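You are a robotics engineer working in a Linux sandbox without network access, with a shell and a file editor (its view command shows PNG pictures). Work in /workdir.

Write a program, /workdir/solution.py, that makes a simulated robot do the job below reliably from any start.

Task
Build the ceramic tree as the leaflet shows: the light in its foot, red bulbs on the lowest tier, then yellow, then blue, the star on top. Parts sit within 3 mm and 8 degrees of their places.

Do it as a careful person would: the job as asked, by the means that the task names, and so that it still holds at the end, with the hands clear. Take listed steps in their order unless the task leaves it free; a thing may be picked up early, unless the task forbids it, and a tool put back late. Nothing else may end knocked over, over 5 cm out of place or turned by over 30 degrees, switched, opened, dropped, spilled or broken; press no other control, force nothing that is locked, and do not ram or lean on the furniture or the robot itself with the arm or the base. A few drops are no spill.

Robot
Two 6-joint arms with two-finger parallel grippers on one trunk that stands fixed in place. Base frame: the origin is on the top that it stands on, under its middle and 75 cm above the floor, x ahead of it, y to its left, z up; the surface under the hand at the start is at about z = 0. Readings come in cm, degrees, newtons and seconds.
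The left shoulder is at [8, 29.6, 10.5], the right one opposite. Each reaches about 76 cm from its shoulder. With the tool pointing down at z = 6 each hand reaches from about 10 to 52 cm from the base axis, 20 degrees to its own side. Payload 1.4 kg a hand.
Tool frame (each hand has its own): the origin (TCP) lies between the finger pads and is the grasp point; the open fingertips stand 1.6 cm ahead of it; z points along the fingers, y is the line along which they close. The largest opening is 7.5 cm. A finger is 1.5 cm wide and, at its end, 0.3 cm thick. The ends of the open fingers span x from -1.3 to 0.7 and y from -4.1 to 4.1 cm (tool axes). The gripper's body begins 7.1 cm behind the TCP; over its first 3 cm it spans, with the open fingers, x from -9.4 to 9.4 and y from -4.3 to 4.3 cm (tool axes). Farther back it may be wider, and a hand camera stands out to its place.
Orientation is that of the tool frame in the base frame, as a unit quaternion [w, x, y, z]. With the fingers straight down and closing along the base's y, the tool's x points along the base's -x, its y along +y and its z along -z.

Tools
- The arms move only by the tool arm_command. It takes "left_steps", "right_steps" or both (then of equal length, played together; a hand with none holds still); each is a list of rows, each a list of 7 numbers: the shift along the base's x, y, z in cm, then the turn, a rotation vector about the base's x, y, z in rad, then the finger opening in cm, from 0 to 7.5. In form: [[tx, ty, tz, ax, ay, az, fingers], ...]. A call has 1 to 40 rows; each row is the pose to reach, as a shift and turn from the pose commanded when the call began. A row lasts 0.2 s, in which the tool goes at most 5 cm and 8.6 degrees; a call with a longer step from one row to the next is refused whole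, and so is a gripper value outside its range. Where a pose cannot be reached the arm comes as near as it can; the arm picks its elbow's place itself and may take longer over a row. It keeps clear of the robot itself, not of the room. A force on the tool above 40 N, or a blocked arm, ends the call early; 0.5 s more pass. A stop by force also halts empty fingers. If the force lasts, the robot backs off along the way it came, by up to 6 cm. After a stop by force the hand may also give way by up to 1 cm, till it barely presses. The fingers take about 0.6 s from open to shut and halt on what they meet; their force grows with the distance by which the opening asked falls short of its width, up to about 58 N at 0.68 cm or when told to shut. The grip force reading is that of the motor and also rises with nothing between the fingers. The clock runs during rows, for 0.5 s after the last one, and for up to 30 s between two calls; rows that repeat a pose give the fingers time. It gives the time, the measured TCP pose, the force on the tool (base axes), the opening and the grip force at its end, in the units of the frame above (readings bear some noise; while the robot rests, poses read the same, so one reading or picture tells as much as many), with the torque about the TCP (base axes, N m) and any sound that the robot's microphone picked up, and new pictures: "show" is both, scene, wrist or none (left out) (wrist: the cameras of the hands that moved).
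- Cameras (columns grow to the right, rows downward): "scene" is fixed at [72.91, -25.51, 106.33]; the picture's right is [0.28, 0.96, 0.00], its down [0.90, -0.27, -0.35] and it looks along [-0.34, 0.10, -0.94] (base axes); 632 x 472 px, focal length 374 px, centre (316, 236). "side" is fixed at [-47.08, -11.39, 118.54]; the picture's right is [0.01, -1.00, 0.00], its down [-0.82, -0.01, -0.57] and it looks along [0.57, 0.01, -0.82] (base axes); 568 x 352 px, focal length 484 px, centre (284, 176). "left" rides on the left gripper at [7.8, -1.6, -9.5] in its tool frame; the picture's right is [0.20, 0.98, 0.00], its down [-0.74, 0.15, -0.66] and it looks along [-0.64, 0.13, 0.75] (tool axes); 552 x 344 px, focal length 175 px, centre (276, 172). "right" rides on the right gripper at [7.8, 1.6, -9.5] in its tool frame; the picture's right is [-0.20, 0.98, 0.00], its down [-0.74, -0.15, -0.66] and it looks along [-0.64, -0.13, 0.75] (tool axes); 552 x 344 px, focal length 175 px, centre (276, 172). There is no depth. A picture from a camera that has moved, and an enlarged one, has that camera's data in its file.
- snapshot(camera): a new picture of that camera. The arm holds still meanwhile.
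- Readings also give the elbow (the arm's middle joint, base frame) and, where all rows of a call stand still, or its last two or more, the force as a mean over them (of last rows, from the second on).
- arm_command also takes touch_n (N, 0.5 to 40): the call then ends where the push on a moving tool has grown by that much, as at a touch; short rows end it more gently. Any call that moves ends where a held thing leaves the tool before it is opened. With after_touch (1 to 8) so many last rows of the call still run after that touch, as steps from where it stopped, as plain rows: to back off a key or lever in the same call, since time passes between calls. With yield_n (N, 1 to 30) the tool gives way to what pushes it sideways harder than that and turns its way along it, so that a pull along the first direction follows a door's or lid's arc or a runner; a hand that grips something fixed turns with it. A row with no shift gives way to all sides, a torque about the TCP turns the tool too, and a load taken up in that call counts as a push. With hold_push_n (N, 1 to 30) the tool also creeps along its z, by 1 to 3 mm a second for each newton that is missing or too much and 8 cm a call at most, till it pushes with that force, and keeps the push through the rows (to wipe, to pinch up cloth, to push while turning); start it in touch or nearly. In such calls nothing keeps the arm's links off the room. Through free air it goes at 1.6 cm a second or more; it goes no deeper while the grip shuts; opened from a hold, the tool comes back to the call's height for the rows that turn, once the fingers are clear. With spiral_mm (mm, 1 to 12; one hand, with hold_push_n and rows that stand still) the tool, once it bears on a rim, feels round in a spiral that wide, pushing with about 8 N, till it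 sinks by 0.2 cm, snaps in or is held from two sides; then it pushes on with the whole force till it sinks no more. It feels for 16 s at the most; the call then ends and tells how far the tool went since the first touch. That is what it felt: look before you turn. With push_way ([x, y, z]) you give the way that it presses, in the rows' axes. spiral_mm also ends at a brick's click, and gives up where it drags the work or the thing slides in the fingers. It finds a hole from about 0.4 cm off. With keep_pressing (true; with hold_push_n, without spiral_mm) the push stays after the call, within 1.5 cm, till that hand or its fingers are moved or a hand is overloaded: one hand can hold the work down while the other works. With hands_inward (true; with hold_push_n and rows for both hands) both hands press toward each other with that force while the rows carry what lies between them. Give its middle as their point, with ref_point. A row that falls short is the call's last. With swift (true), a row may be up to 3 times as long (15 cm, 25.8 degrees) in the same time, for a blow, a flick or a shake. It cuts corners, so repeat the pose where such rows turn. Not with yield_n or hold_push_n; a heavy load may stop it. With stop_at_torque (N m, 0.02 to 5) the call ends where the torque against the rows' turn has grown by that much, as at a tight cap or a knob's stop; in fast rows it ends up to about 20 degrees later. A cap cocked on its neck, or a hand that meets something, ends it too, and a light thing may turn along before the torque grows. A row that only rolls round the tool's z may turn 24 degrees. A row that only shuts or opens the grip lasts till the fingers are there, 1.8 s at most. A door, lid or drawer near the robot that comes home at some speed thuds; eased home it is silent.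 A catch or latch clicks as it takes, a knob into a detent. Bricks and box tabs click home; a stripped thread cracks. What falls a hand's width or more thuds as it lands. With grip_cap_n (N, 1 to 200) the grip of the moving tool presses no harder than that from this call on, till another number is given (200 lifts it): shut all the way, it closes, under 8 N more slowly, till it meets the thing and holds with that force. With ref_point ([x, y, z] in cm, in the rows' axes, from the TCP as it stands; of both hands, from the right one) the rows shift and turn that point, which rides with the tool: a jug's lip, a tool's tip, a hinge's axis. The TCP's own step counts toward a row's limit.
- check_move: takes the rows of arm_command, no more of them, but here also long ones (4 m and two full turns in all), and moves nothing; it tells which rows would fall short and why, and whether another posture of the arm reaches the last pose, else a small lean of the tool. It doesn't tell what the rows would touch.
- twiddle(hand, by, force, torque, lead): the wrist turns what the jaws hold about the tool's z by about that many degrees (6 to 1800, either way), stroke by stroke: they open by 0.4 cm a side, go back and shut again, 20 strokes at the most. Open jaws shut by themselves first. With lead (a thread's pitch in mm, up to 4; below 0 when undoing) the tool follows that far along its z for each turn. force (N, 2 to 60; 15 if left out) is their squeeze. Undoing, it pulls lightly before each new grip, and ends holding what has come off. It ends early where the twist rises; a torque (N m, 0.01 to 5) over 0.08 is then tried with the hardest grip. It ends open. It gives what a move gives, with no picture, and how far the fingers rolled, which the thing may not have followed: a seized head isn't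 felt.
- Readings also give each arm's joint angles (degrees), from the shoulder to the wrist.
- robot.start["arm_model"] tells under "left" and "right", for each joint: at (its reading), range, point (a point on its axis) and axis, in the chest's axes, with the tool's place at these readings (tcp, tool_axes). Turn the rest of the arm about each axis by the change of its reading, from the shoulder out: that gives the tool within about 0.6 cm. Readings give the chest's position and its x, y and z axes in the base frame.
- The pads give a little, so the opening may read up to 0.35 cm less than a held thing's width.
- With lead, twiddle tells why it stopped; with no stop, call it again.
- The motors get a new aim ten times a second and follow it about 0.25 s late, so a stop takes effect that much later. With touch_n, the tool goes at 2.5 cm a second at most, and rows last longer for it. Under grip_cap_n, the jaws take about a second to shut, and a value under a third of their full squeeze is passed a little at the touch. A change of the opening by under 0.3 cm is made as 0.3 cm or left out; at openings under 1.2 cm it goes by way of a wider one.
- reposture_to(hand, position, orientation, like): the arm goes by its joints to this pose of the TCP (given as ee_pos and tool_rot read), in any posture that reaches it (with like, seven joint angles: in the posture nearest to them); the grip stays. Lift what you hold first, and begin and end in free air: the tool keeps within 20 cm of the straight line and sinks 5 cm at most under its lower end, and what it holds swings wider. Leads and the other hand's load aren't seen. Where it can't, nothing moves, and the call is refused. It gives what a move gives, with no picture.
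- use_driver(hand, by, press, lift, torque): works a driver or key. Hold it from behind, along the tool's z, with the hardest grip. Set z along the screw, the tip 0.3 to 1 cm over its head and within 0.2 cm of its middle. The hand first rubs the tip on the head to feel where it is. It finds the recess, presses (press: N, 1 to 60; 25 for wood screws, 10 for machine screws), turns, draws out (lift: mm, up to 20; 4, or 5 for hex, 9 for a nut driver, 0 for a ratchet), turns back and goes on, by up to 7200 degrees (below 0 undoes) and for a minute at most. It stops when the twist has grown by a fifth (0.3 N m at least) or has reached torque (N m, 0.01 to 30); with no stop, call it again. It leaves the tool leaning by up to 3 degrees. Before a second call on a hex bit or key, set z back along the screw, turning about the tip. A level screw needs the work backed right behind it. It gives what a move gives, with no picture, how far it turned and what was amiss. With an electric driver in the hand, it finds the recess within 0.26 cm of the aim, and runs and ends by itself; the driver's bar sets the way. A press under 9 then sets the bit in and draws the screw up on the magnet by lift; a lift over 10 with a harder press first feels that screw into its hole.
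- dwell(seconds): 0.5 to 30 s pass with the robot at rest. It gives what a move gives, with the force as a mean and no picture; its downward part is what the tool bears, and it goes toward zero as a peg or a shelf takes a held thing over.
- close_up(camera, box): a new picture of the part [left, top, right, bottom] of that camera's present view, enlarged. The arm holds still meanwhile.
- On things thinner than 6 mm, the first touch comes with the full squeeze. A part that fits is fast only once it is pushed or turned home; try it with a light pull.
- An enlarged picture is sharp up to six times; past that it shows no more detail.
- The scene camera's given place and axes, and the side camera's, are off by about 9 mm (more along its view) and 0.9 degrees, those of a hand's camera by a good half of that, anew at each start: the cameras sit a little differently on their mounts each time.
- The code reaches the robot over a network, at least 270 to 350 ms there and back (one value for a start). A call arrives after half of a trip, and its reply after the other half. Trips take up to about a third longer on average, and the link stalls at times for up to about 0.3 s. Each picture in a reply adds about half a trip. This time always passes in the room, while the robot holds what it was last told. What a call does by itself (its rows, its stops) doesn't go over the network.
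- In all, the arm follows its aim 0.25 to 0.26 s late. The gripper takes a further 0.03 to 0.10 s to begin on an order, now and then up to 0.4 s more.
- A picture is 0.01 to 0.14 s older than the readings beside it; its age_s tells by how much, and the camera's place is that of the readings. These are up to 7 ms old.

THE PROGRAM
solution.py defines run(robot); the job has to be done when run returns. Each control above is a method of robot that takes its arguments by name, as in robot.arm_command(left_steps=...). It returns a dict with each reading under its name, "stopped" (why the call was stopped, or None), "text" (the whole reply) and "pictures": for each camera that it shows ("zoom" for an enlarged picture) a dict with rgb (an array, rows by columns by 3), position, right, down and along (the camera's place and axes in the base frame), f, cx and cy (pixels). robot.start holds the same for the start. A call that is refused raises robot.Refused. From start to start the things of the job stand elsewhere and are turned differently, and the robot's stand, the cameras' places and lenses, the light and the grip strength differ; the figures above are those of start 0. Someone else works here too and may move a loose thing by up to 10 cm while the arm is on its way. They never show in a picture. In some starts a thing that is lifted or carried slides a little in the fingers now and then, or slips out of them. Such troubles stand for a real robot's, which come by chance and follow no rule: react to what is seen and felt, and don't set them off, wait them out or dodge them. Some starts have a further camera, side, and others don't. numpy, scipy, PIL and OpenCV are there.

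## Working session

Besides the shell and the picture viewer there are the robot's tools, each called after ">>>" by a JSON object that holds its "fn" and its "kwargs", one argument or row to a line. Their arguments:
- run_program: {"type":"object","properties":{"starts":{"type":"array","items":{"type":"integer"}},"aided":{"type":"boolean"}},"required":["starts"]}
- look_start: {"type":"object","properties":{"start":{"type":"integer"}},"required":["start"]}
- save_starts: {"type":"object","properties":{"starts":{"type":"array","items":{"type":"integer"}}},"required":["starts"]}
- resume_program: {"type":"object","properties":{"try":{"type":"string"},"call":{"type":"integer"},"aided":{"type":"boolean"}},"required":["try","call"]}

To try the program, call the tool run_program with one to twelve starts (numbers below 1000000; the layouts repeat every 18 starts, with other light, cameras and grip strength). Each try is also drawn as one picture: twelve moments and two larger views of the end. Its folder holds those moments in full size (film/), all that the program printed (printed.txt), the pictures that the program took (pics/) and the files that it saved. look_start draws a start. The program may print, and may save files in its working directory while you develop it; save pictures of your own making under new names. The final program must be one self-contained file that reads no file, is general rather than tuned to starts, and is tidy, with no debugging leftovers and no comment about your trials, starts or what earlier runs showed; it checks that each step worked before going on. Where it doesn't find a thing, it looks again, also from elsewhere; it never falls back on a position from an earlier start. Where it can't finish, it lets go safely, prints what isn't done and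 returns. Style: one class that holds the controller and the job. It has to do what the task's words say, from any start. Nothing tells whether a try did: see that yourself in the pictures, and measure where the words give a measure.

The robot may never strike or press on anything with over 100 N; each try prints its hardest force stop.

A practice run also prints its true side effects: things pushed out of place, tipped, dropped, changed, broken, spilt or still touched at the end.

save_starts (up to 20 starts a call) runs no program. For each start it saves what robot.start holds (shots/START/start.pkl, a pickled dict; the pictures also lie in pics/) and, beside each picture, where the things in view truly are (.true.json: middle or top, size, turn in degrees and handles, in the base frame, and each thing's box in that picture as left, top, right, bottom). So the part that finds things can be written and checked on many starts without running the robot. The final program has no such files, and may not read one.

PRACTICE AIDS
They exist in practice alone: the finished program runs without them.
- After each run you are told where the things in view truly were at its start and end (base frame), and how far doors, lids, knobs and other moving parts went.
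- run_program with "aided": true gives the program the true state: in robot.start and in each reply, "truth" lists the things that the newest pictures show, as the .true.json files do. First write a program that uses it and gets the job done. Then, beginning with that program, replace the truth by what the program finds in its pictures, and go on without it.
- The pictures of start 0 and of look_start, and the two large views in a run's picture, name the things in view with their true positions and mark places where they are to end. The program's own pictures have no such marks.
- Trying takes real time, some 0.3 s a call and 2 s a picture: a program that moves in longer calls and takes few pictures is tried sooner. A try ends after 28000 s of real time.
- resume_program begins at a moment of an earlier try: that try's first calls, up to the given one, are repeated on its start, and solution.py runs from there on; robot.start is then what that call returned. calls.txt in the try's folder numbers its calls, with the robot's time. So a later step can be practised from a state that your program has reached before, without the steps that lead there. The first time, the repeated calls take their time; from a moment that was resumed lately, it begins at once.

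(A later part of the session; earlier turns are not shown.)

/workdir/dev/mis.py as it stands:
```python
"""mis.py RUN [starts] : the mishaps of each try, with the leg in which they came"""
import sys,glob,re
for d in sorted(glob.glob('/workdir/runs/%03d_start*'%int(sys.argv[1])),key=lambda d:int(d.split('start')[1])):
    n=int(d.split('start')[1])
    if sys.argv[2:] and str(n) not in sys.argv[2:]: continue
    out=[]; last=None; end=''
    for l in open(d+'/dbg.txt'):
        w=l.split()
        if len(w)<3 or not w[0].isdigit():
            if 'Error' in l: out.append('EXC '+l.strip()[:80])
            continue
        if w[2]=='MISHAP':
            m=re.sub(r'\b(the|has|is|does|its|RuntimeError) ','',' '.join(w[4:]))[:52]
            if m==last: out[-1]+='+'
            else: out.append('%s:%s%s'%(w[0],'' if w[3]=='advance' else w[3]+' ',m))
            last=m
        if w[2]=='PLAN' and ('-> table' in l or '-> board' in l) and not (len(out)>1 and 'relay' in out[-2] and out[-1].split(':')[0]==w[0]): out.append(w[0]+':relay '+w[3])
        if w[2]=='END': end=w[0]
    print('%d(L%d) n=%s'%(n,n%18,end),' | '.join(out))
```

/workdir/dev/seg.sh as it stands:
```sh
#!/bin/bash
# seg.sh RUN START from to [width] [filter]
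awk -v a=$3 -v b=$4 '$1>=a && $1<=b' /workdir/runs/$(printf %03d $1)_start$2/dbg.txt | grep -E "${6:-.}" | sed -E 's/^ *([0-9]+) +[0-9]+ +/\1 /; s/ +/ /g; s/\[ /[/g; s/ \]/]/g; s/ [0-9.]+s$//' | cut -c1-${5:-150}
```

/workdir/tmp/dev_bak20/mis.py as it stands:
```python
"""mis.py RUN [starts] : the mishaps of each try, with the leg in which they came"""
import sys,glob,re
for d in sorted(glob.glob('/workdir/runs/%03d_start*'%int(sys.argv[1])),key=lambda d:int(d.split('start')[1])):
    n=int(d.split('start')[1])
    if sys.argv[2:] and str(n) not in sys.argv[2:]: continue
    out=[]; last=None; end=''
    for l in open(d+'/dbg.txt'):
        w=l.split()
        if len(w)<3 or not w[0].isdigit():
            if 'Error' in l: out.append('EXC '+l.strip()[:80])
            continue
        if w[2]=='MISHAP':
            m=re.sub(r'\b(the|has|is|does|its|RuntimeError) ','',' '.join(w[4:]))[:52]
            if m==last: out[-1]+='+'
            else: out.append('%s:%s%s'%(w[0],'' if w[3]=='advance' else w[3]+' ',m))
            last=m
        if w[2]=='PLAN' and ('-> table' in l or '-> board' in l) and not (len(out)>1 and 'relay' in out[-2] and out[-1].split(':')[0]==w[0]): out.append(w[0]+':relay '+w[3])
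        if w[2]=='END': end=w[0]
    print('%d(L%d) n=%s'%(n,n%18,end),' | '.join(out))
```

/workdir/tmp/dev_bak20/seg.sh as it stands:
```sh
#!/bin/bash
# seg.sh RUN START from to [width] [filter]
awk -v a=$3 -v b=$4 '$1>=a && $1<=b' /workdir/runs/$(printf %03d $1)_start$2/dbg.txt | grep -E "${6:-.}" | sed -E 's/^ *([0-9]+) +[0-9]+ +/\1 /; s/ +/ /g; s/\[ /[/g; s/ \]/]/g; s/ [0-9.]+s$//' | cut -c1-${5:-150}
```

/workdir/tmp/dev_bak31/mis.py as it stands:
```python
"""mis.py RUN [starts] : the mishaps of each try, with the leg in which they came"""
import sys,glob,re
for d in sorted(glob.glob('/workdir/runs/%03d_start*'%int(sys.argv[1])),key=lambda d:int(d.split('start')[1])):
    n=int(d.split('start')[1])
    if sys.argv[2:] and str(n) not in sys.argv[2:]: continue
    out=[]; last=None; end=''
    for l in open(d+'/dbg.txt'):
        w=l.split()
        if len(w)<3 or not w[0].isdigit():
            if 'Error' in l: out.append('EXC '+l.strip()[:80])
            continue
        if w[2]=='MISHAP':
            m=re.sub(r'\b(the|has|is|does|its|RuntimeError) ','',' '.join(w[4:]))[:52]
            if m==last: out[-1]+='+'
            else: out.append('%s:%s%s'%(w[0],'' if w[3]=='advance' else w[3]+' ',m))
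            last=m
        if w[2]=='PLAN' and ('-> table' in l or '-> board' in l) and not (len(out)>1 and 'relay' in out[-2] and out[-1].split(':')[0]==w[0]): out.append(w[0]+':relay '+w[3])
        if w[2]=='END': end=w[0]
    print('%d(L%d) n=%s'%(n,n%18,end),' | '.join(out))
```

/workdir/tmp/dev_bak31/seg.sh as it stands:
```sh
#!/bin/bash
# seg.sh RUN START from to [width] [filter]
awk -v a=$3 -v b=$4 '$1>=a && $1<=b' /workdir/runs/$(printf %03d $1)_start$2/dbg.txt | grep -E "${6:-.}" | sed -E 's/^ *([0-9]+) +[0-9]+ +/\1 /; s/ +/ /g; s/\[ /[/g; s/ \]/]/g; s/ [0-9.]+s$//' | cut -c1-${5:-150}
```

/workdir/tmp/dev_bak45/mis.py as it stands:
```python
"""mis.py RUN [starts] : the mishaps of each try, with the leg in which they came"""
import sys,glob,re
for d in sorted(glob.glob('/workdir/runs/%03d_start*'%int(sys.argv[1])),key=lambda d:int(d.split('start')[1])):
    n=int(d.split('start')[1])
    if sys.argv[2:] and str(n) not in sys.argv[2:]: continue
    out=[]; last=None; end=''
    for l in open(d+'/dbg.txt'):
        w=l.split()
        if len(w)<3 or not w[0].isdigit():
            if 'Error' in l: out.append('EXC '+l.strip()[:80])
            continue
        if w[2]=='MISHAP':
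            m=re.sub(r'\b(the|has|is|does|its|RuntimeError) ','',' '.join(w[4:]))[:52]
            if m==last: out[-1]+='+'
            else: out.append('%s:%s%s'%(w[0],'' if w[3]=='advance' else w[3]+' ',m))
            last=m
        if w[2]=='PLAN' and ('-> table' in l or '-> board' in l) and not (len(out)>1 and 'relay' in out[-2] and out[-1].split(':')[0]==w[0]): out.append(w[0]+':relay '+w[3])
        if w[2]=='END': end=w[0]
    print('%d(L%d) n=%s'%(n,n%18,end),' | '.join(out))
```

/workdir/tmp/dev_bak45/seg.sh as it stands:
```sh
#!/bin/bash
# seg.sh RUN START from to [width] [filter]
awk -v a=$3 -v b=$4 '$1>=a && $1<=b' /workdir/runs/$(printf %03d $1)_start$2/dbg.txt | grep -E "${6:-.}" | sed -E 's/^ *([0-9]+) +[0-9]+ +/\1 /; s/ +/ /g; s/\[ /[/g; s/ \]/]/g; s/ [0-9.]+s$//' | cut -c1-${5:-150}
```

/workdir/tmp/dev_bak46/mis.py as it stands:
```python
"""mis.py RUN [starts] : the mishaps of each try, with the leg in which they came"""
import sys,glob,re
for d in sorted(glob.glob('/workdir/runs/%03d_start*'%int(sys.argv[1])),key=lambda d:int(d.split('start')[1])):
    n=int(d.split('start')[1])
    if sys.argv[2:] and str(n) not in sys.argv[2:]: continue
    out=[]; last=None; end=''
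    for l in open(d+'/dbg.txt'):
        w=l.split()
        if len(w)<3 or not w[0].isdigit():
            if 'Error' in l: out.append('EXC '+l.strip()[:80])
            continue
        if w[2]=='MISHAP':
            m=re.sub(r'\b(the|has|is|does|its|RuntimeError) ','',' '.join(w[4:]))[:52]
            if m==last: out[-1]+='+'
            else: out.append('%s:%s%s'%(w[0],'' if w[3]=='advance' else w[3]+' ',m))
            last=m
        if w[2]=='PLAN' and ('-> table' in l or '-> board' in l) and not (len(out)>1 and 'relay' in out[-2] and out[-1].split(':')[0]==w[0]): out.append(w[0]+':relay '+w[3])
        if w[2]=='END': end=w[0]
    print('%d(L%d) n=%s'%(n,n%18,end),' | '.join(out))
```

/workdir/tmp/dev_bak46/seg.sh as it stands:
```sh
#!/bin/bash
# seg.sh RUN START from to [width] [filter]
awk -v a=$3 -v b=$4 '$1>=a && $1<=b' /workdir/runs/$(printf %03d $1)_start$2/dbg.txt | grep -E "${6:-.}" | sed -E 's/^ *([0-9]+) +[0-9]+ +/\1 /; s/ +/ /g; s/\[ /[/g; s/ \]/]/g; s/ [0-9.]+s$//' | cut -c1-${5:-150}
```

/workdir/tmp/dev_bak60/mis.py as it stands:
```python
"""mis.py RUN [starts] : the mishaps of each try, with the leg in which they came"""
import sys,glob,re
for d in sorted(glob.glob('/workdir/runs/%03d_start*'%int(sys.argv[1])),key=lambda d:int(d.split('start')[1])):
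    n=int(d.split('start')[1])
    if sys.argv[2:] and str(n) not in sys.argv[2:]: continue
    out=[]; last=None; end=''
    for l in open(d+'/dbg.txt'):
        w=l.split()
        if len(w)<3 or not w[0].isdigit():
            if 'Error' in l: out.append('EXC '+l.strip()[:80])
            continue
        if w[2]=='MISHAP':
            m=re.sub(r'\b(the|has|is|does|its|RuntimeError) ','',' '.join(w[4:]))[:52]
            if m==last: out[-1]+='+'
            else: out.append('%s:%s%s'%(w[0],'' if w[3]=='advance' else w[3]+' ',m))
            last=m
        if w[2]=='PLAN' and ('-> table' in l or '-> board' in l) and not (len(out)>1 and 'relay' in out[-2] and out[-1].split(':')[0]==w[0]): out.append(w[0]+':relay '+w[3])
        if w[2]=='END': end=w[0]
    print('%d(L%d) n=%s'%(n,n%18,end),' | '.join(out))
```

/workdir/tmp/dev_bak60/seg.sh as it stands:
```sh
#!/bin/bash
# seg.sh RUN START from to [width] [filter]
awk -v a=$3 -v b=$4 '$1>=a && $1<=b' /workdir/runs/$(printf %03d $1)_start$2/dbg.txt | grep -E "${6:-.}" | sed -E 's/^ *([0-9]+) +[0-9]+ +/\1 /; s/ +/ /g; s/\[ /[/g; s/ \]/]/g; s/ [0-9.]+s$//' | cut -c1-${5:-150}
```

>>> {"fn": "run_program", "kwargs": {
  "starts": [133,134,135,136,137,138,139,140,141,142,143,149]
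}}

```text
start 133: the program ran to its end; ended at 740 s after 457 calls; force stops 0; side effects: none; picture: runs/060_start133/film.png
truly, at the start (base frame, cm): tree foot middle [40.8, -19.0, 2.8], turned -49.0 degrees; battery light middle [50.9, -36.8, 1.3], turned 24.0 degrees; large tree tier middle [59.1, -46.4, 3.0], turned 136.0 degrees; red peg bulb middle [28.3, -29.9, 1.9], turned -18.0 degrees; red peg bulb middle [43.6, -0.8, 1.9], turned 104.0 degrees; red peg bulb middle [4.7, -7.6, 1.9], turned -27.0 degrees; red peg bulb middle [45.6, -8.9, 1.9], turned 126.0 degrees; medium tree tier middle [58.0, -24.0, 2.8], turned -45.0 degrees; yellow peg bulb middle [38.2, 3.8, 1.9], turned -95.0 degrees; yellow peg bulb middle [14.8, -29.4, 1.9], turned -110.0 degrees; yellow peg bulb middle [32.1, -36.2, 1.9], turned 27.0 degrees; yellow peg bulb middle [34.7, -3.4, 1.9], turned -125.0 degrees; small tree tier middle [16.2, 8.9, 2.6], turned 17.0 degrees; blue peg bulb middle [29.3, -21.9, 1.9], turned 173.0 degrees; blue peg bulb middle [45.4, -29.1, 1.9], turned 76.0 degrees; blue peg bulb middle [24.6, 5.1, 1.9], turned -121.0 degrees
truly, at the end (base frame, cm): tree foot middle [40.8, -19.0, 2.8], turned -49.0 degrees; battery light middle [40.9, -19.0, 5.7], turned 20.0 degrees; large tree tier middle [40.8, -19.0, 7.0], turned -139.0 degrees; red peg bulb middle [33.7, -18.5, 6.6], turned -52.0 degrees; red peg bulb middle [40.3, -26.1, 6.6], turned 144.0 degrees; red peg bulb middle [48.0, -19.5, 6.6], turned -107.0 degrees; red peg bulb middle [41.3, -11.8, 6.6], turned 152.0 degrees; medium tree tier middle [40.8, -19.0, 11.2], turned -50.0 degrees; yellow peg bulb middle [36.4, -22.7, 11.0], turned -115.0 degrees; yellow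 peg bulb middle [45.3, -15.4, 11.0], turned 51.0 degrees; yellow peg bulb middle [44.5, -23.5, 11.0], turned 36.0 degrees; yellow peg bulb middle [37.2, -14.6, 11.0], turned -175.0 degrees; small tree tier middle [40.8, -19.1, 15.0], turned -51.0 degrees; blue peg bulb middle [41.3, -14.6, 15.0], turned 137.0 degrees; blue peg bulb middle [45.2, -19.5, 15.0], turned 56.0 degrees; blue peg bulb middle [36.4, -18.6, 15.0], turned -157.0 degrees
The tree is built.

start 134: the program ran to its end; ended at 805 s after 482 calls; force stops 0; side effects: none; picture: runs/060_start134/film.png
truly, at the start (base frame, cm): tree foot middle [37.0, -32.8, 2.8], turned 59.0 degrees; battery light middle [15.2, -19.9, 1.3], turned 155.0 degrees; large tree tier middle [49.4, -50.0, 3.0], turned 62.0 degrees; red peg bulb middle [9.4, -6.3, 1.9], turned 146.0 degrees; red peg bulb middle [31.0, 5.0, 1.9], turned 130.0 degrees; red peg bulb middle [40.6, -8.7, 1.9], turned 105.0 degrees; red peg bulb middle [38.9, 0.1, 1.9], turned 59.0 degrees; medium tree tier middle [64.6, -37.6, 2.8], turned -175.0 degrees; yellow peg bulb middle [50.3, -22.3, 1.9], turned -47.0 degrees; yellow peg bulb middle [15.2, -10.8, 1.9], turned 178.0 degrees; yellow peg bulb middle [50.5, -9.4, 1.9], turned 110.0 degrees; yellow peg bulb middle [28.4, -25.9, 1.9], turned -75.0 degrees; small tree tier middle [10.7, 4.6, 2.6], turned -58.0 degrees; blue peg bulb middle [34.9, -17.7, 1.9], turned -16.0 degrees; blue peg bulb middle [32.1, -1.1, 1.9], turned 24.0 degrees; blue peg bulb middle [42.4, -4.8, 1.9], turned 30.0 degrees
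truly, at the end (base frame, cm): tree foot middle [37.0, -32.8, 2.8], turned 59.0 degrees; battery light middle [36.9, -32.8, 5.7], turned 124.0 degrees; large tree tier middle [37.1, -32.8, 7.0], turned 59.0 degrees; red peg bulb middle [38.8, -39.7, 6.6], turned 71.0 degrees; red peg bulb middle [44.0, -31.0, 6.6], turned 114.0 degrees; red peg bulb middle [35.3, -25.8, 6.6], turned 44.0 degrees; red peg bulb middle [30.1, -34.5, 6.6], turned 59.0 degrees; medium tree tier middle [37.1, -32.8, 11.2], turned 150.0 degrees; yellow peg bulb middle [32.1, -29.9, 11.0], turned -47.0 degrees; yellow peg bulb middle [42.0, -35.6, 11.0], turned 102.0 degrees; yellow peg bulb middle [39.9, -27.8, 11.0], turned 139.0 degrees; yellow peg bulb middle [34.2, -37.8, 11.0], turned 0.0 degrees; small tree tier middle [37.1, -32.7, 15.0], turned 150.0 degrees; blue peg bulb middle [36.0, -28.4, 15.0], turned -46.0 degrees; blue peg bulb middle [41.4, -31.6, 15.0], turned -22.0 degrees; blue peg bulb middle [32.8, -33.8, 15.0], turned 30.0 degrees
The tree is built.

start 135: the program ran to its end; ended at 815 s after 482 calls; force stops 0; side effects: none; picture: runs/060_start135/film.png
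truly, at the start (base frame, cm): tree foot middle [36.8, -26.3, 2.8], turned -46.0 degrees; battery light middle [49.5, -36.5, 1.3], turned 110.0 degrees; large tree tier middle [56.4, -45.0, 3.0], turned -41.0 degrees; red peg bulb middle [19.8, -22.8, 1.9], turned -140.0 degrees; red peg bulb middle [20.8, 7.6, 1.9], turned -28.0 degrees; red peg bulb middle [30.4, 6.7, 1.9], turned -86.0 degrees; red peg bulb middle [24.6, -30.1, 1.9], turned -38.0 degrees; medium tree tier middle [58.0, -24.0, 2.8], turned -45.0 degrees; yellow peg bulb middle [30.3, -20.3, 1.9], turned -45.0 degrees; yellow peg bulb middle [50.9, -17.5, 1.9], turned -55.0 degrees; yellow peg bulb middle [9.5, -3.8, 1.9], turned -153.0 degrees; yellow peg bulb middle [23.5, -26.9, 1.9], turned 127.0 degrees; small tree tier middle [17.1, 19.1, 2.6], turned 177.0 degrees; blue peg bulb middle [30.4, -37.5, 1.9], turned -131.0 degrees; blue peg bulb middle [13.1, -1.9, 0.6], turned -139.0 degrees; blue peg bulb middle [45.5, -11.7, 1.9], turned 132.0 degrees
truly, at the end (base frame, cm): tree foot middle [36.8, -26.3, 2.8], turned -46.0 degrees; large tree tier middle [36.7, -26.3, 7.0], turned 44.0 degrees; red peg bulb middle [36.9, -19.1, 6.6], turned -51.0 degrees; red peg bulb middle [29.6, -26.1, 6.6], turned -103.0 degrees; medium tree tier middle [36.7, -26.2, 11.2], turned 44.0 degrees; yellow peg bulb middle [40.7, -30.4, 11.0], turned 89.0 degrees; yellow peg bulb middle [32.6, -30.2, 11.0], turned -25.0 degrees; yellow peg bulb middle [32.8, -22.1, 11.0], turned 101.0 degrees; yellow peg bulb middle [40.9, -22.2, 11.0], turned 67.0 degrees; small tree tier middle [36.8, -26.1, 15.0], turned 134.0 degrees; blue peg bulb middle [36.9, -21.6, 15.0], turned -42.0 degrees; blue peg bulb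 middle [36.7, -30.6, 15.0], turned 69.0 degrees; blue peg bulb middle [32.3, -26.0, 15.0], turned 101.0 degrees; blue peg bulb middle [41.2, -26.2, 15.0], turned 60.0 degrees; tree tip middle [36.8, -26.1, 18.6], turned 43.0 degrees; gold star middle [36.8, -26.2, 22.6], turned 43.0 degrees
The tree is built.

start 136: the program ran to its end; ended at 952 s after 552 calls; force stops 0; side effects: none; picture: runs/060_start136/film.png
truly, at the start (base frame, cm): tree foot middle [15.2, -10.2, 2.8], turned 23.0 degrees; battery light middle [29.1, -3.3, 1.3], turned 110.0 degrees; large tree tier middle [44.0, -38.7, 3.0], turned -163.0 degrees; red peg bulb middle [45.5, 15.9, 1.9], turned 130.0 degrees; red peg bulb middle [44.3, 1.3, 1.9], turned 42.0 degrees; red peg bulb middle [38.1, -0.8, 1.9], turned 130.0 degrees; red peg bulb middle [48.8, 12.4, 1.9], turned -137.0 degrees; medium tree tier middle [42.0, -16.9, 2.8], turned -94.0 degrees; yellow peg bulb middle [20.3, 12.7, 1.9], turned -167.0 degrees; yellow peg bulb middle [46.6, 27.0, 0.6], turned -139.0 degrees; yellow peg bulb middle [39.5, 47.4, 1.9], turned 144.0 degrees; small tree tier middle [50.0, 41.3, 2.6], turned -62.0 degrees; blue peg bulb middle [35.3, -5.6, 1.9], turned -70.0 degrees; blue peg bulb middle [45.1, -3.7, 1.9], turned 59.0 degrees; blue peg bulb middle [33.7, 30.5, 1.9], turned -2.0 degrees; blue peg bulb middle [46.1, 21.3, 1.9], turned 31.0 degrees
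truly, at the end (base frame, cm): tree foot middle [24.3, -12.0, 2.8], turned 30.0 degrees; battery light middle [24.2, -12.1, 5.7], turned 95.0 degrees; large tree tier middle [24.3, -12.0, 7.0], turned -150.0 degrees; red peg bulb middle [17.4, -10.1, 6.6], turned 69.0 degrees; red peg bulb middle [22.4, -18.9, 6.6], turned 102.0 degrees; red peg bulb middle [31.2, -13.9, 6.6], turned 163.0 degrees; medium tree tier middle [24.3, -12.0, 11.2], turned -59.0 degrees; yellow peg bulb middle [21.4, -7.1, 11.0], turned 54.0 degrees; yellow peg bulb middle [19.4, -14.9, 11.0], turned -177.0 degrees; small tree tier middle [24.4, -12.0, 15.0], turned -149.0 degrees; blue peg bulb middle [28.7, -13.1, 15.0], turned -40.0 degrees; blue peg bulb middle [20.1, -11.0, 15.0], turned -46.0 degrees; blue peg bulb middle [25.5, -7.7, 15.0], turned 1.0 degrees; tree tip middle [24.3, -12.1, 18.6], turned -59.0 degrees; gold star middle [24.4, -12.1, 22.6], turned -61.0 degrees
The tree is built.

start 137: the program ran to its end; ended at 790 s after 463 calls; force stops 0; side effects: none; picture: runs/060_start137/film.png
truly, at the start (base frame, cm): tree foot middle [39.4, -21.0, 2.8], turned -44.0 degrees; battery light middle [50.9, -18.3, 1.3], turned 126.0 degrees; large tree tier middle [57.3, -49.7, 3.0], turned -55.0 degrees; red peg bulb middle [22.3, -20.3, 1.9], turned -162.0 degrees; red peg bulb middle [44.3, -11.3, 1.9], turned 123.0 degrees; red peg bulb middle [30.6, -27.5, 1.9], turned 172.0 degrees; red peg bulb middle [26.7, -38.6, 1.9], turned 120.0 degrees; medium tree tier middle [58.0, -27.4, 2.8], turned -44.0 degrees; yellow peg bulb middle [32.0, 7.7, 1.9], turned 66.0 degrees; yellow peg bulb middle [23.6, 15.8, 1.9], turned -140.0 degrees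; yellow peg bulb middle [47.8, -41.6, 1.9], turned 105.0 degrees; yellow peg bulb middle [26.4, 1.8, 1.9], turned 21.0 degrees; small tree tier middle [12.9, 6.8, 2.6], turned -70.0 degrees; blue peg bulb middle [1.5, -8.4, 1.9], turned -85.0 degrees; blue peg bulb middle [28.2, 18.4, 1.9], turned -45.0 degrees; blue peg bulb middle [21.9, -29.1, 1.9], turned 56.0 degrees
truly, at the end (base frame, cm): tree foot middle [39.4, -21.0, 2.8], turned -44.0 degrees; battery light middle [39.3, -21.0, 5.7], turned 127.0 degrees; large tree tier middle [39.5, -21.0, 7.0], turned -43.0 degrees; red peg bulb middle [39.2, -13.9, 6.6], turned -84.0 degrees; red peg bulb middle [46.6, -20.8, 6.6], turned 110.0 degrees; red peg bulb middle [39.7, -28.2, 6.6], turned 145.0 degrees; red peg bulb middle [32.3, -21.2, 6.6], turned 152.0 degrees; medium tree tier middle [39.5, -21.0, 11.2], turned 47.0 degrees; yellow peg bulb middle [35.3, -17.0, 11.0], turned 8.0 degrees; yellow peg bulb middle [43.4, -16.8, 11.0], turned -168.0 degrees; yellow peg bulb middle [35.6, -25.2, 11.0], turned 122.0 degrees; yellow peg bulb middle [43.7, -24.9, 11.0], turned -18.0 degrees; small tree tier middle [39.6, -21.0, 15.0], turned -134.0 degrees; blue peg bulb middle [44.0, -20.9, 15.0], turned -98.0 degrees; blue peg bulb middle [35.1, -21.1, 15.0], turned -73.0 degrees; blue peg bulb middle [39.5, -16.5, 15.0], turned 58.0 degrees
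The tree is built.

start 138: the program ran to its end; ended at 950 s after 533 calls; force stops 0; side effects: none; picture: runs/060_start138/film.png
truly, at the start (base frame, cm): tree foot middle [37.7, -2.2, 2.8], turned -97.0 degrees; battery light middle [40.7, -35.6, 1.3], turned -92.0 degrees; large tree tier middle [23.8, -37.6, 3.0], turned 54.0 degrees; red peg bulb middle [20.3, -5.7, 1.9], turned 82.0 degrees; red peg bulb middle [18.4, 0.9, 1.9], turned 91.0 degrees; red peg bulb middle [11.5, -3.4, 1.9], turned 87.0 degrees; red peg bulb middle [11.0, -10.9, 1.9], turned 54.0 degrees; medium tree tier middle [43.9, -18.8, 2.8], turned -89.0 degrees; yellow peg bulb middle [23.3, 29.1, 1.9], turned -152.0 degrees; yellow peg bulb middle [14.9, 2.9, 1.9], turned 62.0 degrees; yellow peg bulb middle [40.5, 17.2, 1.9], turned -52.0 degrees; yellow peg bulb middle [48.3, 22.3, 1.9], turned 114.0 degrees; small tree tier middle [24.4, 40.6, 2.6], turned -54.0 degrees; blue peg bulb middle [24.9, 20.9, 1.9], turned -159.0 degrees; blue peg bulb middle [23.7, -11.8, 1.9], turned 168.0 degrees; blue peg bulb middle [41.6, 40.3, 1.9], turned 21.0 degrees
truly, at the end (base frame, cm): tree foot middle [37.7, -2.2, 2.8], turned -97.0 degrees; battery light middle [37.7, -2.2, 5.7], turned -97.0 degrees; large tree tier middle [37.6, -2.2, 7.0], turned 84.0 degrees; red peg bulb middle [33.1, 3.3, 6.6], turned 46.0 degrees; red peg bulb middle [32.0, -6.7, 6.6], turned 145.0 degrees; red peg bulb middle [42.2, -7.8, 6.6], turned 81.0 degrees; red peg bulb middle [43.2, 2.3, 6.6], turned 4.0 degrees; medium tree tier middle [37.6, -2.2, 11.2], turned -94.0 degrees; yellow peg bulb middle [43.3, -2.6, 11.0], turned -142.0 degrees; yellow peg bulb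 middle [37.2, -7.9, 11.0], turned 73.0 degrees; yellow peg bulb middle [38.0, 3.5, 11.0], turned -131.0 degrees; yellow peg bulb middle [31.9, -1.8, 11.0], turned 80.0 degrees; small tree tier middle [37.6, -2.2, 15.0], turned -5.0 degrees; blue peg bulb middle [40.4, -5.7, 15.0], turned -131.0 degrees; blue peg bulb middle [34.2, -5.1, 15.0], turned -136.0 degrees; blue peg bulb middle [41.0, 0.6, 15.0], turned -76.0 degrees
The tree is built.

start 139: the program ran to its end; ended at 932 s after 532 calls; force stops 0; side effects: none; picture: runs/060_start139/film.png
truly, at the start (base frame, cm): tree foot middle [31.5, -3.0, 2.8], turned -90.0 degrees; battery light middle [41.9, -2.4, 1.3], turned -151.0 degrees; large tree tier middle [32.9, -35.8, 3.0], turned -80.0 degrees; red peg bulb middle [11.6, 20.0, 1.9], turned -134.0 degrees; red peg bulb middle [44.5, 17.3, 1.9], turned 68.0 degrees; red peg bulb middle [19.1, -4.2, 1.9], turned -114.0 degrees; red peg bulb middle [47.1, 24.7, 1.9], turned -115.0 degrees; medium tree tier middle [33.7, -19.4, 2.8], turned -86.0 degrees; yellow peg bulb middle [45.7, 29.8, 1.9], turned -154.0 degrees; yellow peg bulb middle [47.7, -3.3, 1.9], turned 120.0 degrees; yellow peg bulb middle [50.0, -12.9, 1.9], turned -86.0 degrees; yellow peg bulb middle [46.6, 21.2, 1.9], turned 145.0 degrees; small tree tier middle [25.1, 44.7, 2.6], turned 64.0 degrees; blue peg bulb middle [25.3, 32.0, 1.9], turned 152.0 degrees; blue peg bulb middle [44.2, 13.3, 1.9], turned 47.0 degrees; blue peg bulb middle [35.3, 28.0, 0.6], turned 0.0 degrees
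truly, at the end (base frame, cm): tree foot middle [31.5, -3.0, 2.8], turned -90.0 degrees; battery light middle [31.5, -3.0, 5.7], turned -106.0 degrees; large tree tier middle [31.5, -2.9, 7.0], turned 0.0 degrees; red peg bulb middle [36.6, -8.0, 6.6], turned -58.0 degrees; red peg bulb middle [26.5, 2.1, 6.6], turned -23.0 degrees; red peg bulb middle [36.6, 2.0, 6.6], turned -161.0 degrees; medium tree tier middle [31.6, -2.9, 11.2], turned 1.0 degrees; yellow peg bulb middle [31.5, 2.8, 11.0], turned 117.0 degrees; yellow peg bulb middle [25.9, -3.0, 11.0], turned 90.0 degrees; yellow peg bulb middle [31.6, -8.7, 11.0], turned -70.0 degrees; yellow peg bulb middle [37.3, -2.9, 11.0], turned 71.0 degrees; small tree tier middle [31.6, -2.9, 15.0], turned 1.0 degrees; blue peg bulb middle [28.5, -6.1, 15.0], turned 122.0 degrees; blue peg bulb middle [28.5, 0.2, 15.0], turned 78.0 degrees; blue peg bulb middle [34.8, -6.0, 15.0], turned -130.0 degrees; tree tip middle [31.6, -3.0, 18.6], turned -89.0 degrees
The tree is built.

start 140: the program ran to its end; ended at 739 s after 443 calls; force stops 0; side effects: none; picture: runs/060_start140/film.png
truly, at the start (base frame, cm): tree foot middle [36.0, -25.9, 2.8], turned -46.0 degrees; battery light middle [26.1, -37.2, 1.3], turned -176.0 degrees; large tree tier middle [50.9, -52.7, 3.0], turned -72.0 degrees; red peg bulb middle [18.8, -15.7, 1.9], turned 113.0 degrees; red peg bulb middle [26.5, 3.3, 1.9], turned 44.0 degrees; red peg bulb middle [22.6, 5.0, 1.9], turned -72.0 degrees; red peg bulb middle [37.9, 1.8, 1.9], turned 127.0 degrees; medium tree tier middle [56.8, -24.0, 2.8], turned -42.0 degrees; yellow peg bulb middle [39.4, -14.6, 1.9], turned -139.0 degrees; yellow peg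 bulb middle [7.2, -3.0, 1.9], turned 27.0 degrees; yellow peg bulb middle [43.0, -42.2, 1.9], turned 129.0 degrees; yellow peg bulb middle [20.2, -23.1, 1.9], turned -59.0 degrees; small tree tier middle [17.3, 9.7, 2.6], turned -38.0 degrees; blue peg bulb middle [45.7, -29.7, 1.9], turned 150.0 degrees; blue peg bulb middle [33.0, 10.3, 1.9], turned -116.0 degrees; blue peg bulb middle [11.8, 0.1, 1.9], turned -163.0 degrees
truly, at the end (base frame, cm): tree foot middle [36.0, -25.9, 2.8], turned -46.0 degrees; large tree tier middle [36.0, -25.9, 7.0], turned -46.0 degrees; red peg bulb middle [35.9, -33.0, 6.6], turned 36.0 degrees; red peg bulb middle [28.9, -25.7, 6.6], turned -2.0 degrees; red peg bulb middle [43.2, -26.1, 6.6], turned -162.0 degrees; red peg bulb middle [36.2, -18.8, 6.6], turned 169.0 degrees; medium tree tier middle [36.1, -25.8, 11.2], turned 44.0 degrees; yellow peg bulb middle [32.1, -21.7, 11.0], turned 160.0 degrees; yellow peg bulb middle [40.1, -30.0, 11.0], turned -109.0 degrees; yellow peg bulb middle [31.9, -29.8, 11.0], turned 126.0 degrees; yellow peg bulb middle [40.2, -21.9, 11.0], turned -13.0 degrees; small tree tier middle [36.1, -25.8, 15.0], turned -47.0 degrees; blue peg bulb middle [40.6, -25.9, 15.0], turned 134.0 degrees; blue peg bulb middle [31.7, -25.7, 15.0], turned -163.0 degrees; blue peg bulb middle [36.2, -21.4, 15.0], turned 151.0 degrees; blue peg bulb middle [36.0, -30.3, 15.0], turned 49.0 degrees
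The tree is built.

start 141: the program ran to its end; ended at 651 s after 381 calls; force stops 0; side effects: none; picture: runs/060_start141/film.png
truly, at the start (base frame, cm): tree foot middle [39.6, -21.0, 2.8], turned 140.0 degrees; battery light middle [44.8, -35.3, 1.3], turned 143.0 degrees; large tree tier middle [65.4, -38.5, 3.0], turned 136.0 degrees; red peg bulb middle [24.3, 7.5, 1.9], turned 128.0 degrees; red peg bulb middle [7.1, -13.6, 1.9], turned -29.0 degrees; red peg bulb middle [24.3, -24.8, 1.9], turned 162.0 degrees; red peg bulb middle [44.1, -9.1, 1.9], turned -52.0 degrees; medium tree tier middle [58.0, -24.0, 2.8], turned -45.0 degrees; yellow peg bulb middle [37.1, 2.8, 1.9], turned -132.0 degrees; yellow peg bulb middle [48.5, -29.7, 1.9], turned 178.0 degrees; yellow peg bulb middle [29.2, 2.2, 1.9], turned 165.0 degrees; yellow peg bulb middle [6.1, -8.0, 1.9], turned -112.0 degrees; small tree tier middle [8.4, 8.2, 2.6], turned 20.0 degrees; blue peg bulb middle [51.6, -14.8, 1.9], turned -19.0 degrees; blue peg bulb middle [17.3, -16.9, 1.9], turned -52.0 degrees; blue peg bulb middle [39.5, 12.4, 1.9], turned -6.0 degrees
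truly, at the end (base frame, cm): tree foot middle [39.6, -21.0, 2.8], turned 140.0 degrees; battery light middle [39.6, -21.0, 5.7], turned 133.0 degrees; large tree tier middle [39.5, -21.1, 7.0], turned 141.0 degrees; red peg bulb middle [32.4, -21.8, 6.6], turned 104.0 degrees; red peg bulb middle [38.9, -14.0, 6.6], turned 52.0 degrees; red peg bulb middle [40.2, -28.2, 6.6], turned 123.0 degrees; medium tree tier middle [39.5, -21.1, 11.2], turned -39.0 degrees; yellow peg bulb middle [53.0, -28.2, 0.6], turned -119.0 degrees; yellow peg bulb middle [35.1, -17.4, 11.0], turned 119.0 degrees; yellow peg bulb middle [35.9, -25.5, 11.0], turned 157.0 degrees; yellow peg bulb middle [43.1, -16.7, 11.0], turned 131.0 degrees; small tree tier middle [8.4, 8.2, 2.6], turned 20.0 degrees; blue peg bulb middle [51.6, -14.8, 1.9], turned -19.0 degrees; blue peg bulb middle [17.3, -16.9, 1.9], turned -52.0 degrees; blue peg bulb middle [39.5, 12.4, 1.9], turned -6.0 degrees; blue peg bulb middle [27.8, 13.8, 1.9], turned -120.0 degrees
Not done: 1 x yellow bulb on the medium tier.
Not done: 1 x small tier on the medium tier.
Not done: 4 x blue bulb on the small tier.
Not done: 1 x tip on the small tier.
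Not done: 1 x star on the tip.

start 142: the program ran to its end; ended at 780 s after 485 calls; force stops 0; side effects: none; picture: runs/060_start142/film.png
truly, at the start (base frame, cm): tree foot middle [38.5, -22.3, 2.8], turned -45.0 degrees; battery light middle [46.1, -29.1, 1.3], turned -148.0 degrees; large tree tier middle [46.0, -49.0, 3.0], turned 70.0 degrees; red peg bulb middle [37.9, -2.8, 1.9], turned 34.0 degrees; red peg bulb middle [33.0, -36.0, 1.9], turned -71.0 degrees; red peg bulb middle [33.2, -29.9, 1.9], turned -128.0 degrees; red peg bulb middle [51.7, -32.1, 1.9], turned -30.0 degrees; medium tree tier middle [63.9, -38.2, 2.8], turned -110.0 degrees; yellow peg bulb middle [27.9, 12.1, 1.9], turned -141.0 degrees; yellow peg bulb middle [9.8, 4.7, 1.9], turned 149.0 degrees; yellow peg bulb middle [53.8, -27.8, 1.9], turned -155.0 degrees; yellow peg bulb middle [42.1, -8.9, 1.9], turned 140.0 degrees; small tree tier middle [2.7, 15.1, 2.6], turned -67.0 degrees; blue peg bulb middle [59.5, -24.3, 1.9], turned -5.0 degrees; blue peg bulb middle [22.4, -36.7, 1.9], turned 172.0 degrees; blue peg bulb middle [32.7, 1.9, 1.9], turned -14.0 degrees
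truly, at the end (base frame, cm): tree foot middle [38.5, -22.3, 2.8], turned -45.0 degrees; battery light middle [38.5, -22.2, 5.7], turned -102.0 degrees; large tree tier middle [38.5, -22.3, 7.0], turned 135.0 degrees; red peg bulb middle [45.6, -22.3, 6.6], turned 4.0 degrees; red peg bulb middle [31.4, -22.2, 6.6], turned -82.0 degrees; red peg bulb middle [38.5, -29.4, 6.6], turned -129.0 degrees; red peg bulb middle [38.6, -15.1, 6.6], turned 45.0 degrees; medium tree tier middle [38.5, -22.2, 11.2], turned -46.0 degrees; yellow peg bulb middle [34.5, -18.1, 11.0], turned 143.0 degrees; yellow peg bulb middle [42.5, -26.4, 11.0], turned 148.0 degrees; yellow peg bulb middle [42.7, -18.2, 11.0], turned -171.0 degrees; yellow peg bulb middle [34.3, -26.2, 11.0], turned 152.0 degrees; small tree tier middle [38.5, -22.2, 15.0], turned -135.0 degrees; blue peg bulb middle [38.6, -17.8, 15.0], turned 23.0 degrees; blue peg bulb middle [42.9, -22.2, 15.0], turned 97.0 degrees; blue peg bulb middle [34.1, -22.2, 15.0], turned -44.0 degrees
The tree is built.

start 143: the program ran to its end; ended at 821 s after 496 calls; force stops 0; side effects: none; picture: runs/060_start143/film.png
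truly, at the start (base frame, cm): tree foot middle [38.5, -22.3, 2.8], turned -45.0 degrees; battery light middle [41.2, -37.3, 1.3], turned -84.0 degrees; large tree tier middle [68.5, -46.3, 3.0], turned 112.0 degrees; red peg bulb middle [23.2, -30.4, 1.9], turned -26.0 degrees; red peg bulb middle [53.1, -15.9, 1.9], turned 173.0 degrees; red peg bulb middle [42.9, -9.1, 1.9], turned -56.0 degrees; red peg bulb middle [22.1, -16.4, 1.9], turned -49.0 degrees; medium tree tier middle [54.9, -31.5, 2.8], turned -56.0 degrees; yellow peg bulb middle [4.0, 8.0, 1.9], turned 19.0 degrees; yellow peg bulb middle [48.7, -13.2, 1.9], turned -63.0 degrees; yellow peg bulb middle [44.6, -13.1, 1.9], turned 131.0 degrees; yellow peg bulb middle [28.4, -27.9, 1.9], turned -158.0 degrees; small tree tier middle [25.5, 13.5, 2.6], turned -66.0 degrees; blue peg bulb middle [42.7, -3.6, 1.9], turned -138.0 degrees; blue peg bulb middle [38.7, -2.5, 1.9], turned 101.0 degrees; blue peg bulb middle [23.5, -24.1, 1.9], turned 13.0 degrees
truly, at the end (base frame, cm): tree foot middle [38.5, -22.3, 2.8], turned -45.0 degrees; battery light middle [38.5, -22.3, 5.7], turned -54.0 degrees; large tree tier middle [38.5, -22.3, 7.0], turned 45.0 degrees; red peg bulb middle [38.5, -29.4, 6.6], turned -70.0 degrees; red peg bulb middle [38.5, -15.1, 6.6], turned -128.0 degrees; red peg bulb middle [31.4, -22.3, 6.6], turned -58.0 degrees; red peg bulb middle [45.7, -22.3, 6.6], turned -139.0 degrees; medium tree tier middle [38.6, -22.3, 11.2], turned 45.0 degrees; yellow peg bulb middle [34.5, -26.4, 11.0], turned -19.0 degrees; yellow peg bulb middle [34.5, -18.3, 11.0], turned 132.0 degrees; yellow peg bulb middle [42.7, -18.2, 11.0], turned 170.0 degrees; small tree tier middle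 [38.7, -22.3, 15.0], turned -45.0 degrees; blue peg bulb middle [38.7, -17.8, 15.0], turned -169.0 degrees; blue peg bulb middle [38.6, -26.8, 15.0], turned 153.0 degrees; tree tip middle [38.6, -22.3, 18.6], turned -135.0 degrees; gold star middle [38.6, -22.3, 22.6], turned 46.0 degrees
The tree is built.

start 149: the program ran to its end; ended at 990 s after 551 calls; force stops 0; side effects: none; picture: runs/060_start149/film.png
truly, at the start (base frame, cm): tree foot middle [58.1, 7.3, 2.8], turned 82.0 degrees; battery light middle [42.7, -18.7, 1.3], turned 138.0 degrees; large tree tier middle [79.3, -15.6, 3.0], turned 14.0 degrees; red peg bulb middle [32.8, -13.8, 1.9], turned -128.0 degrees; red peg bulb middle [21.4, -7.9, 1.9], turned -111.0 degrees; red peg bulb middle [30.2, -9.0, 1.9], turned 7.0 degrees; red peg bulb middle [42.6, 9.6, 1.9], turned 137.0 degrees; medium tree tier middle [80.2, 11.1, 2.8], turned 131.0 degrees; yellow peg bulb middle [32.6, 11.5, 1.9], turned -29.0 degrees; yellow peg bulb middle [49.5, -14.4, 1.9], turned 44.0 degrees; yellow peg bulb middle [53.0, -3.2, 1.9], turned 25.0 degrees; yellow peg bulb middle [47.0, -3.3, 1.9], turned -171.0 degrees; small tree tier middle [24.9, 22.0, 2.6], turned -92.0 degrees; blue peg bulb middle [56.7, 17.7, 1.9], turned -151.0 degrees; blue peg bulb middle [58.1, -15.0, 1.9], turned -67.0 degrees; blue peg bulb middle [14.1, 4.4, 1.9], turned -134.0 degrees
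truly, at the end (base frame, cm): tree foot middle [32.4, -24.1, 2.8], turned 1.0 degrees; battery light middle [32.4, -24.0, 5.7], turned 139.0 degrees; large tree tier middle [32.5, -24.1, 7.0], turned 1.0 degrees; red peg bulb middle [27.4, -29.3, 6.6], turned -157.0 degrees; red peg bulb middle [37.5, -29.1, 6.6], turned -169.0 degrees; red peg bulb middle [37.4, -19.1, 6.6], turned 22.0 degrees; red peg bulb middle [27.4, -19.2, 6.6], turned 153.0 degrees; medium tree tier middle [32.4, -24.2, 11.2], turned 91.0 degrees; yellow peg bulb middle [26.7, -24.3, 11.0], turned -73.0 degrees; yellow peg bulb middle [32.5, -30.0, 11.0], turned -119.0 degrees; yellow peg bulb middle [32.4, -18.5, 11.0], turned -20.0 degrees; small tree tier middle [32.5, -24.2, 15.0], turned 180.0 degrees; blue peg bulb middle [29.4, -21.1, 15.0], turned 166.0 degrees; blue peg bulb middle [58.1, -17.6, 0.6], turned -3.0 degrees; blue peg bulb middle [29.4, -27.3, 15.0], turned -179.0 degrees; blue peg bulb middle [35.7, -21.1, 15.0], turned 67.0 degrees
Not done: 1 x blue bulb on the small tier.
Not done: 1 x tip on the small tier.
Not done: 1 x star on the tip.
```

```bash
cd /workdir; python3 dev/mis.py 60 | cut -c1-220 | head -70
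```

```text
133(L7) n=457 
134(L8) n=482 
135(L9) n=482 368:relay blue
136(L10) n=552 45:relay foot | 307:relay yellow | 354:small tier not where it was
137(L11) n=463 62:right hand lost sight of work | 67:large tier not where it was
138(L12) n=533 
139(L13) n=532 
140(L14) n=443 
141(L15) n=381 217:yellow bulb not sit right | 241:right hand not see work | 247:right hand lost sight of work | 248:relay yellow | 288:right hand not see work | 353:yellow bulb not stayed in place | 372:LookupError no y
142(L16) n=485 
143(L17) n=496 59:relay large
149(L5) n=551 48:relay foot | 68:relay foot | 142:relay large | 305:slide left arm was stopped: stopped in row 19 (left hand): | 542:LookupError no blue bulb can be brought to place++++
```

```bash
cd /workdir; bash dev/seg.sh 60 141 195 381 175 "PLAN|MISHAP|REL|grip|release|TEXT|SEARCH|\+yel|-yel|MAKE" | head -80
```

```text
195 REL released [0.02 0.04 -0.] tilt [-0.07 -0.12] yaw 0.0 sd [0.07 0.03 0.08] host [39.54 -21.15 4.] ht 0.1
195 PLAN yellow bulb [37.1 2.9 -0.] right tilt 22 cost 3.3 -> medium tier 2 [35.9 -25.6 9.1]
202 grip -> 1.09 24.6
212 REL aligned [0. -0.03 1.52] tilt [0.06 0.02] yaw 0.0 sd [0.06 0.02 0.05] host [39.55 -21.12 8.43] ht 0.2
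214 REL down [-0.37 -0.27 0.] tilt [-0.19 1.04] yaw -0.6 sd [0.1 0.07 0.1] host [39.55 -21.12 8.43] ht 0.2
215 release -> 1.76 [-0.09 -0.09 -0.1]
217 REL released [-0.25 -0.15 -0.85] tilt [-4.48 -2.27] yaw -0.1 sd [0.1 0.06 0.16] host [39.55 -21.12 8.43] ht 0.2
217 MISHAP advance RuntimeError the yellow bulb does not sit right
217 PLAN yellow bulb [29. 2.2 0.] right tilt 22 cost 3.4 -> medium tier 1 [35.1 -17.4 9.1]
228 grip -> 1.05 27.1
241 MISHAP advance RuntimeError the right hand does not see its work
241 PLAN yellow bulb [26.6 -47.9 38.4] right tilt 99 cost 1.4 -> medium tier 0 [43.3 -16.7 9.1]
247 MISHAP advance RuntimeError the right hand has lost sight of its work
248 PLAN yellow bulb [41.8 -16.7 14.3] right tilt 99 cost 10.6 -> board None [28.2 -4.8 0.7]
262 REL aligned [0.05 0.11 1.58] tilt [0.17 0.32] yaw -0.2 sd [0.06 0.02 0.05] host [19.73 -1.59 0.02] ht 0.1
263 REL down [-0. -0.09 0.07] tilt [0.05 0.34] yaw -0.2 sd [0.11 0.05 0.09] host [19.73 -1.59 0.02] ht 0.1
264 release -> 1.76 [-0.03 0.02 0.04]
266 REL released [-0.03 -0.02 0.] tilt [0.02 -0.05] yaw -0.0 sd [0.1 0.04 0.14] host [19.73 -1.59 0.02] ht 0.1
266 PLAN yellow bulb [5.8 -8.1 -0.] right tilt 22 cost 4.1 -> medium tier 1 [34.7 -20.4 9.1]
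277 grip -> 1.05 27.4
288 MISHAP advance RuntimeError the right hand does not see its work
288 PLAN yellow bulb [26.4 -47.8 39.1] right tilt 99 cost 1.6 -> medium tier 0 [43.2 -16.7 9.1]
293 REL aligned [0.02 -0.03 1.58] tilt [0.58 0.21] yaw -0.2 sd [0.08 0.03 0.07] host [39.5 -21.13 8.44] ht 0.2
294 REL down [-0. 0.05 -0.04] tilt [0.3 0.21] yaw -0.0 sd [0.11 0.07 0.11] host [39.5 -21.13 8.44] ht 0.2
295 release -> 1.76 [-0.02 0. -0.03]
297 REL released [0.04 0.04 -0.09] tilt [-0.46 -0.11] yaw -0.0 sd [0.1 0.04 0.14] host [39.49 -21.12 8.44] ht 0.2
297 PLAN yellow bulb [48.6 -29.9 -0.] right tilt 22 cost 3.9 -> medium tier 1 [35. -17.4 9.2]
306 grip -> 1.09 28.1
316 REL aligned [-0.05 0.03 1.48] tilt [-0.12 -0.01] yaw -0.0 sd [0.06 0.02 0.05] host [39.52 -21.13 8.45] ht 0.1
317 REL down [0.02 -0.02 0.2] tilt [-0.66 0.07] yaw -0.3 sd [0.09 0.07 0.09] host [39.52 -21.13 8.45] ht 0.1
318 release -> 1.76 [-0.05 -0.02 0.04]
320 REL released [0.03 -0.1 -0.01] tilt [-0.84 -0.32] yaw -0.0 sd [0.1 0.04 0.14] host [39.52 -21.13 8.45] ht 0.2
320 PLAN yellow bulb [35.4 -25.8 8.7] right tilt 38 cost 6.5 -> medium tier 3 [44. -24.8 9.1]
330 grip -> 1.05 26.5
344 REL aligned [0.07 0.08 1.75] tilt [-0.02 -0.04] yaw -0.2 sd [0.07 0.03 0.04] host [40.05 -20.95 8.48] ht 0.1
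346 REL down [0.69 0.09 -0.01] tilt [-1.93 1.16] yaw -0.2 sd [0.1 0.09 0.11] host [40.05 -20.95 8.48] ht 0.1
347 release -> 1.76 [0.07 0. 0.03]
351 pic right f699 !yellow:0.04/1 !yellow:0.29/9 medium:0.70/5 yellow:1.00/0 0.1s +yellow[55.4 -29.1 0.6]
353 MISHAP advance RuntimeError the yellow bulb has not stayed in its place
353 PLAN yellow bulb [28.2 -4.8 0.6] right tilt 22 cost 6.5 -> medium tier 2 [36.4 -25.5 9.2]
360 grip -> 1.05 27.4
366 REL aligned [0.02 0.04 1.5] tilt [-0.02 -0.31] yaw 0.1 sd [0.07 0.03 0.06] host [39.8 -21.1 8.46] ht 0.0
367 REL down [-0.02 -0.04 -0.05] tilt [-0.31 -0.01] yaw -0.1 sd [0.1 0.07 0.1] host [39.8 -21.1 8.46] ht 0.0
368 release -> 1.76 [-0.01 0.02 -0.]
370 REL released [0.01 -0.03 0.01] tilt [-0.65 0.65] yaw 0.0 sd [0.1 0.04 0.14] host [39.8 -21.1 8.46] ht 0.0
370 MAKEWAY?
372 pic right f699 yellow:1.00/0 0.0s +yellow[54.9 -29.3 0.6]
372 MISHAP advance LookupError no yellow bulb can be brought to its place
372 MAKEWAY?
374 pic right f699 yellow:1.00/0 0.0s +yellow[54.9 -29.3 0.6]
374 MISHAP advance LookupError no yellow bulb can be brought to its place
374 MAKEWAY?
376 pic right f699 yellow:1.00/0 0.0s +yellow[55. -29.1 0.6]
376 MISHAP advance LookupError no yellow bulb can be brought to its place
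376 MAKEWAY?
378 pic right f699 yellow:1.00/0 0.0s +yellow[55. -29.1 0.6]
378 MISHAP advance LookupError no yellow bulb can be brought to its place
378 MAKEWAY?
380 pic right f699 yellow:1.00/0 0.0s +yellow[55. -29.1 0.6]
380 MISHAP advance LookupError no yellow bulb can be brought to its place
```

```bash
cd /workdir; bash dev/seg.sh 60 149 0 999 175 "PLAN (tug|foot|large|medium|clear|make)|MISHAP|TEXT|SEARCH|\+blue|-blue|MAKE" | head -60
```

```text
3 pic scene f909 large:0.88/0 small:0.93/0 medium:0.91/0 tip:0.95/0 foot:0.92/0 light:0.89/0 star:0.71/1 yellow:0.91/0 yellow:0.92/0 yellow:0.92/0 yellow:1.00/0 red:1.00/0 red
4 pic scene f909 foot:0.92/0 small:0.94/0 tip:0.95/0 !star:0.61/0 yellow:0.91/0 yellow:0.92/0 yellow:1.00/0 red:1.00/0 red:1.00/0 blue:1.00/0 board:1.00/0 red:1.00/0 red:0.92/
44 SEARCH []
48 PLAN foot [57.8 7.7 -0.] left tilt 38 cost 15.4 -> table [24. -20. 0.]
68 PLAN foot [24. -20. -0.] right tilt 7 cost 5.8 -> table [32. -24. 0.]
107 PLAN tug large tier [79.13 -15.33 0.] 0.0 [-0.84 -8.18 -0.] cost -11.4
121 SEARCH large tier
124 pic scene f923 foot:0.96/0 medium:0.91/0 small:0.96/0 tip:0.93/0 !star:0.56/0 light:0.79/0 yellow:0.83/0 yellow:0.92/0 yellow:0.92/0 yellow:1.00/0 red:1.00/0 red:1.00/0 !b
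124 PLAN tug large tier [79.94 -17.82 -0.] 2.4 [-11.81 -1.97 -0.] cost -10.2
139 SEARCH large tier
142 PLAN large tier [69.5 -18.4 -0.] right tilt 60 cost 23.9 -> table None [56. 8. 0.]
164 PLAN large tier [56. 8.1 -0.] right tilt 45 cost 5.9 -> foot 0 [31.9 -24. 4.]
281 PLAN tug medium tier [80. 11.35 -0.01] 0.0 [-2.93 -4.74 -0.] cost -10.2
293 SEARCH medium tier
296 PLAN tug medium tier [80.12 10.18 -0.] 2.4 [-14.48 3.93 -0.] cost 1.1
305 TEXT stopped in row 19 (left hand): the held thing left the tool; the commanded pose is now the measured one
305 MISHAP slide RuntimeError the left arm was stopped: stopped in row 19 (left hand): the held thing left the tool; the commanded pose is now the measured one
308 SEARCH medium tier
311 PLAN tug medium tier [76.48 11.15 -0.] 2.4 [-10.85 2.94 -0.] cost -8.4
324 SEARCH medium tier
327 PLAN medium tier [67.5 14.8 -0.] left tilt 52 cost 12.0 -> large tier 0 [32. -24. 8.4]
539 MAKEWAY?
542 pic right f699 blue:1.00/0 0.0s +blue[57.8 -15.4 0.6]
542 MISHAP advance LookupError no blue bulb can be brought to its place
542 MAKEWAY?
544 pic right f699 blue:1.00/0 0.0s +blue[57.9 -15.4 0.6]
544 MISHAP advance LookupError no blue bulb can be brought to its place
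544 MAKEWAY?
546 pic right f699 blue:1.00/0 0.0s +blue[57.9 -15.4 0.6]
546 MISHAP advance LookupError no blue bulb can be brought to its place
546 MAKEWAY?
548 pic right f699 blue:1.00/0 0.0s +blue[57.9 -15.6 0.6]
548 MISHAP advance LookupError no blue bulb can be brought to its place
548 MAKEWAY?
550 pic right f699 blue:1.00/0 0.0s +blue[57.9 -15.7 0.6]
550 MISHAP advance LookupError no blue bulb can be brought to its place
```

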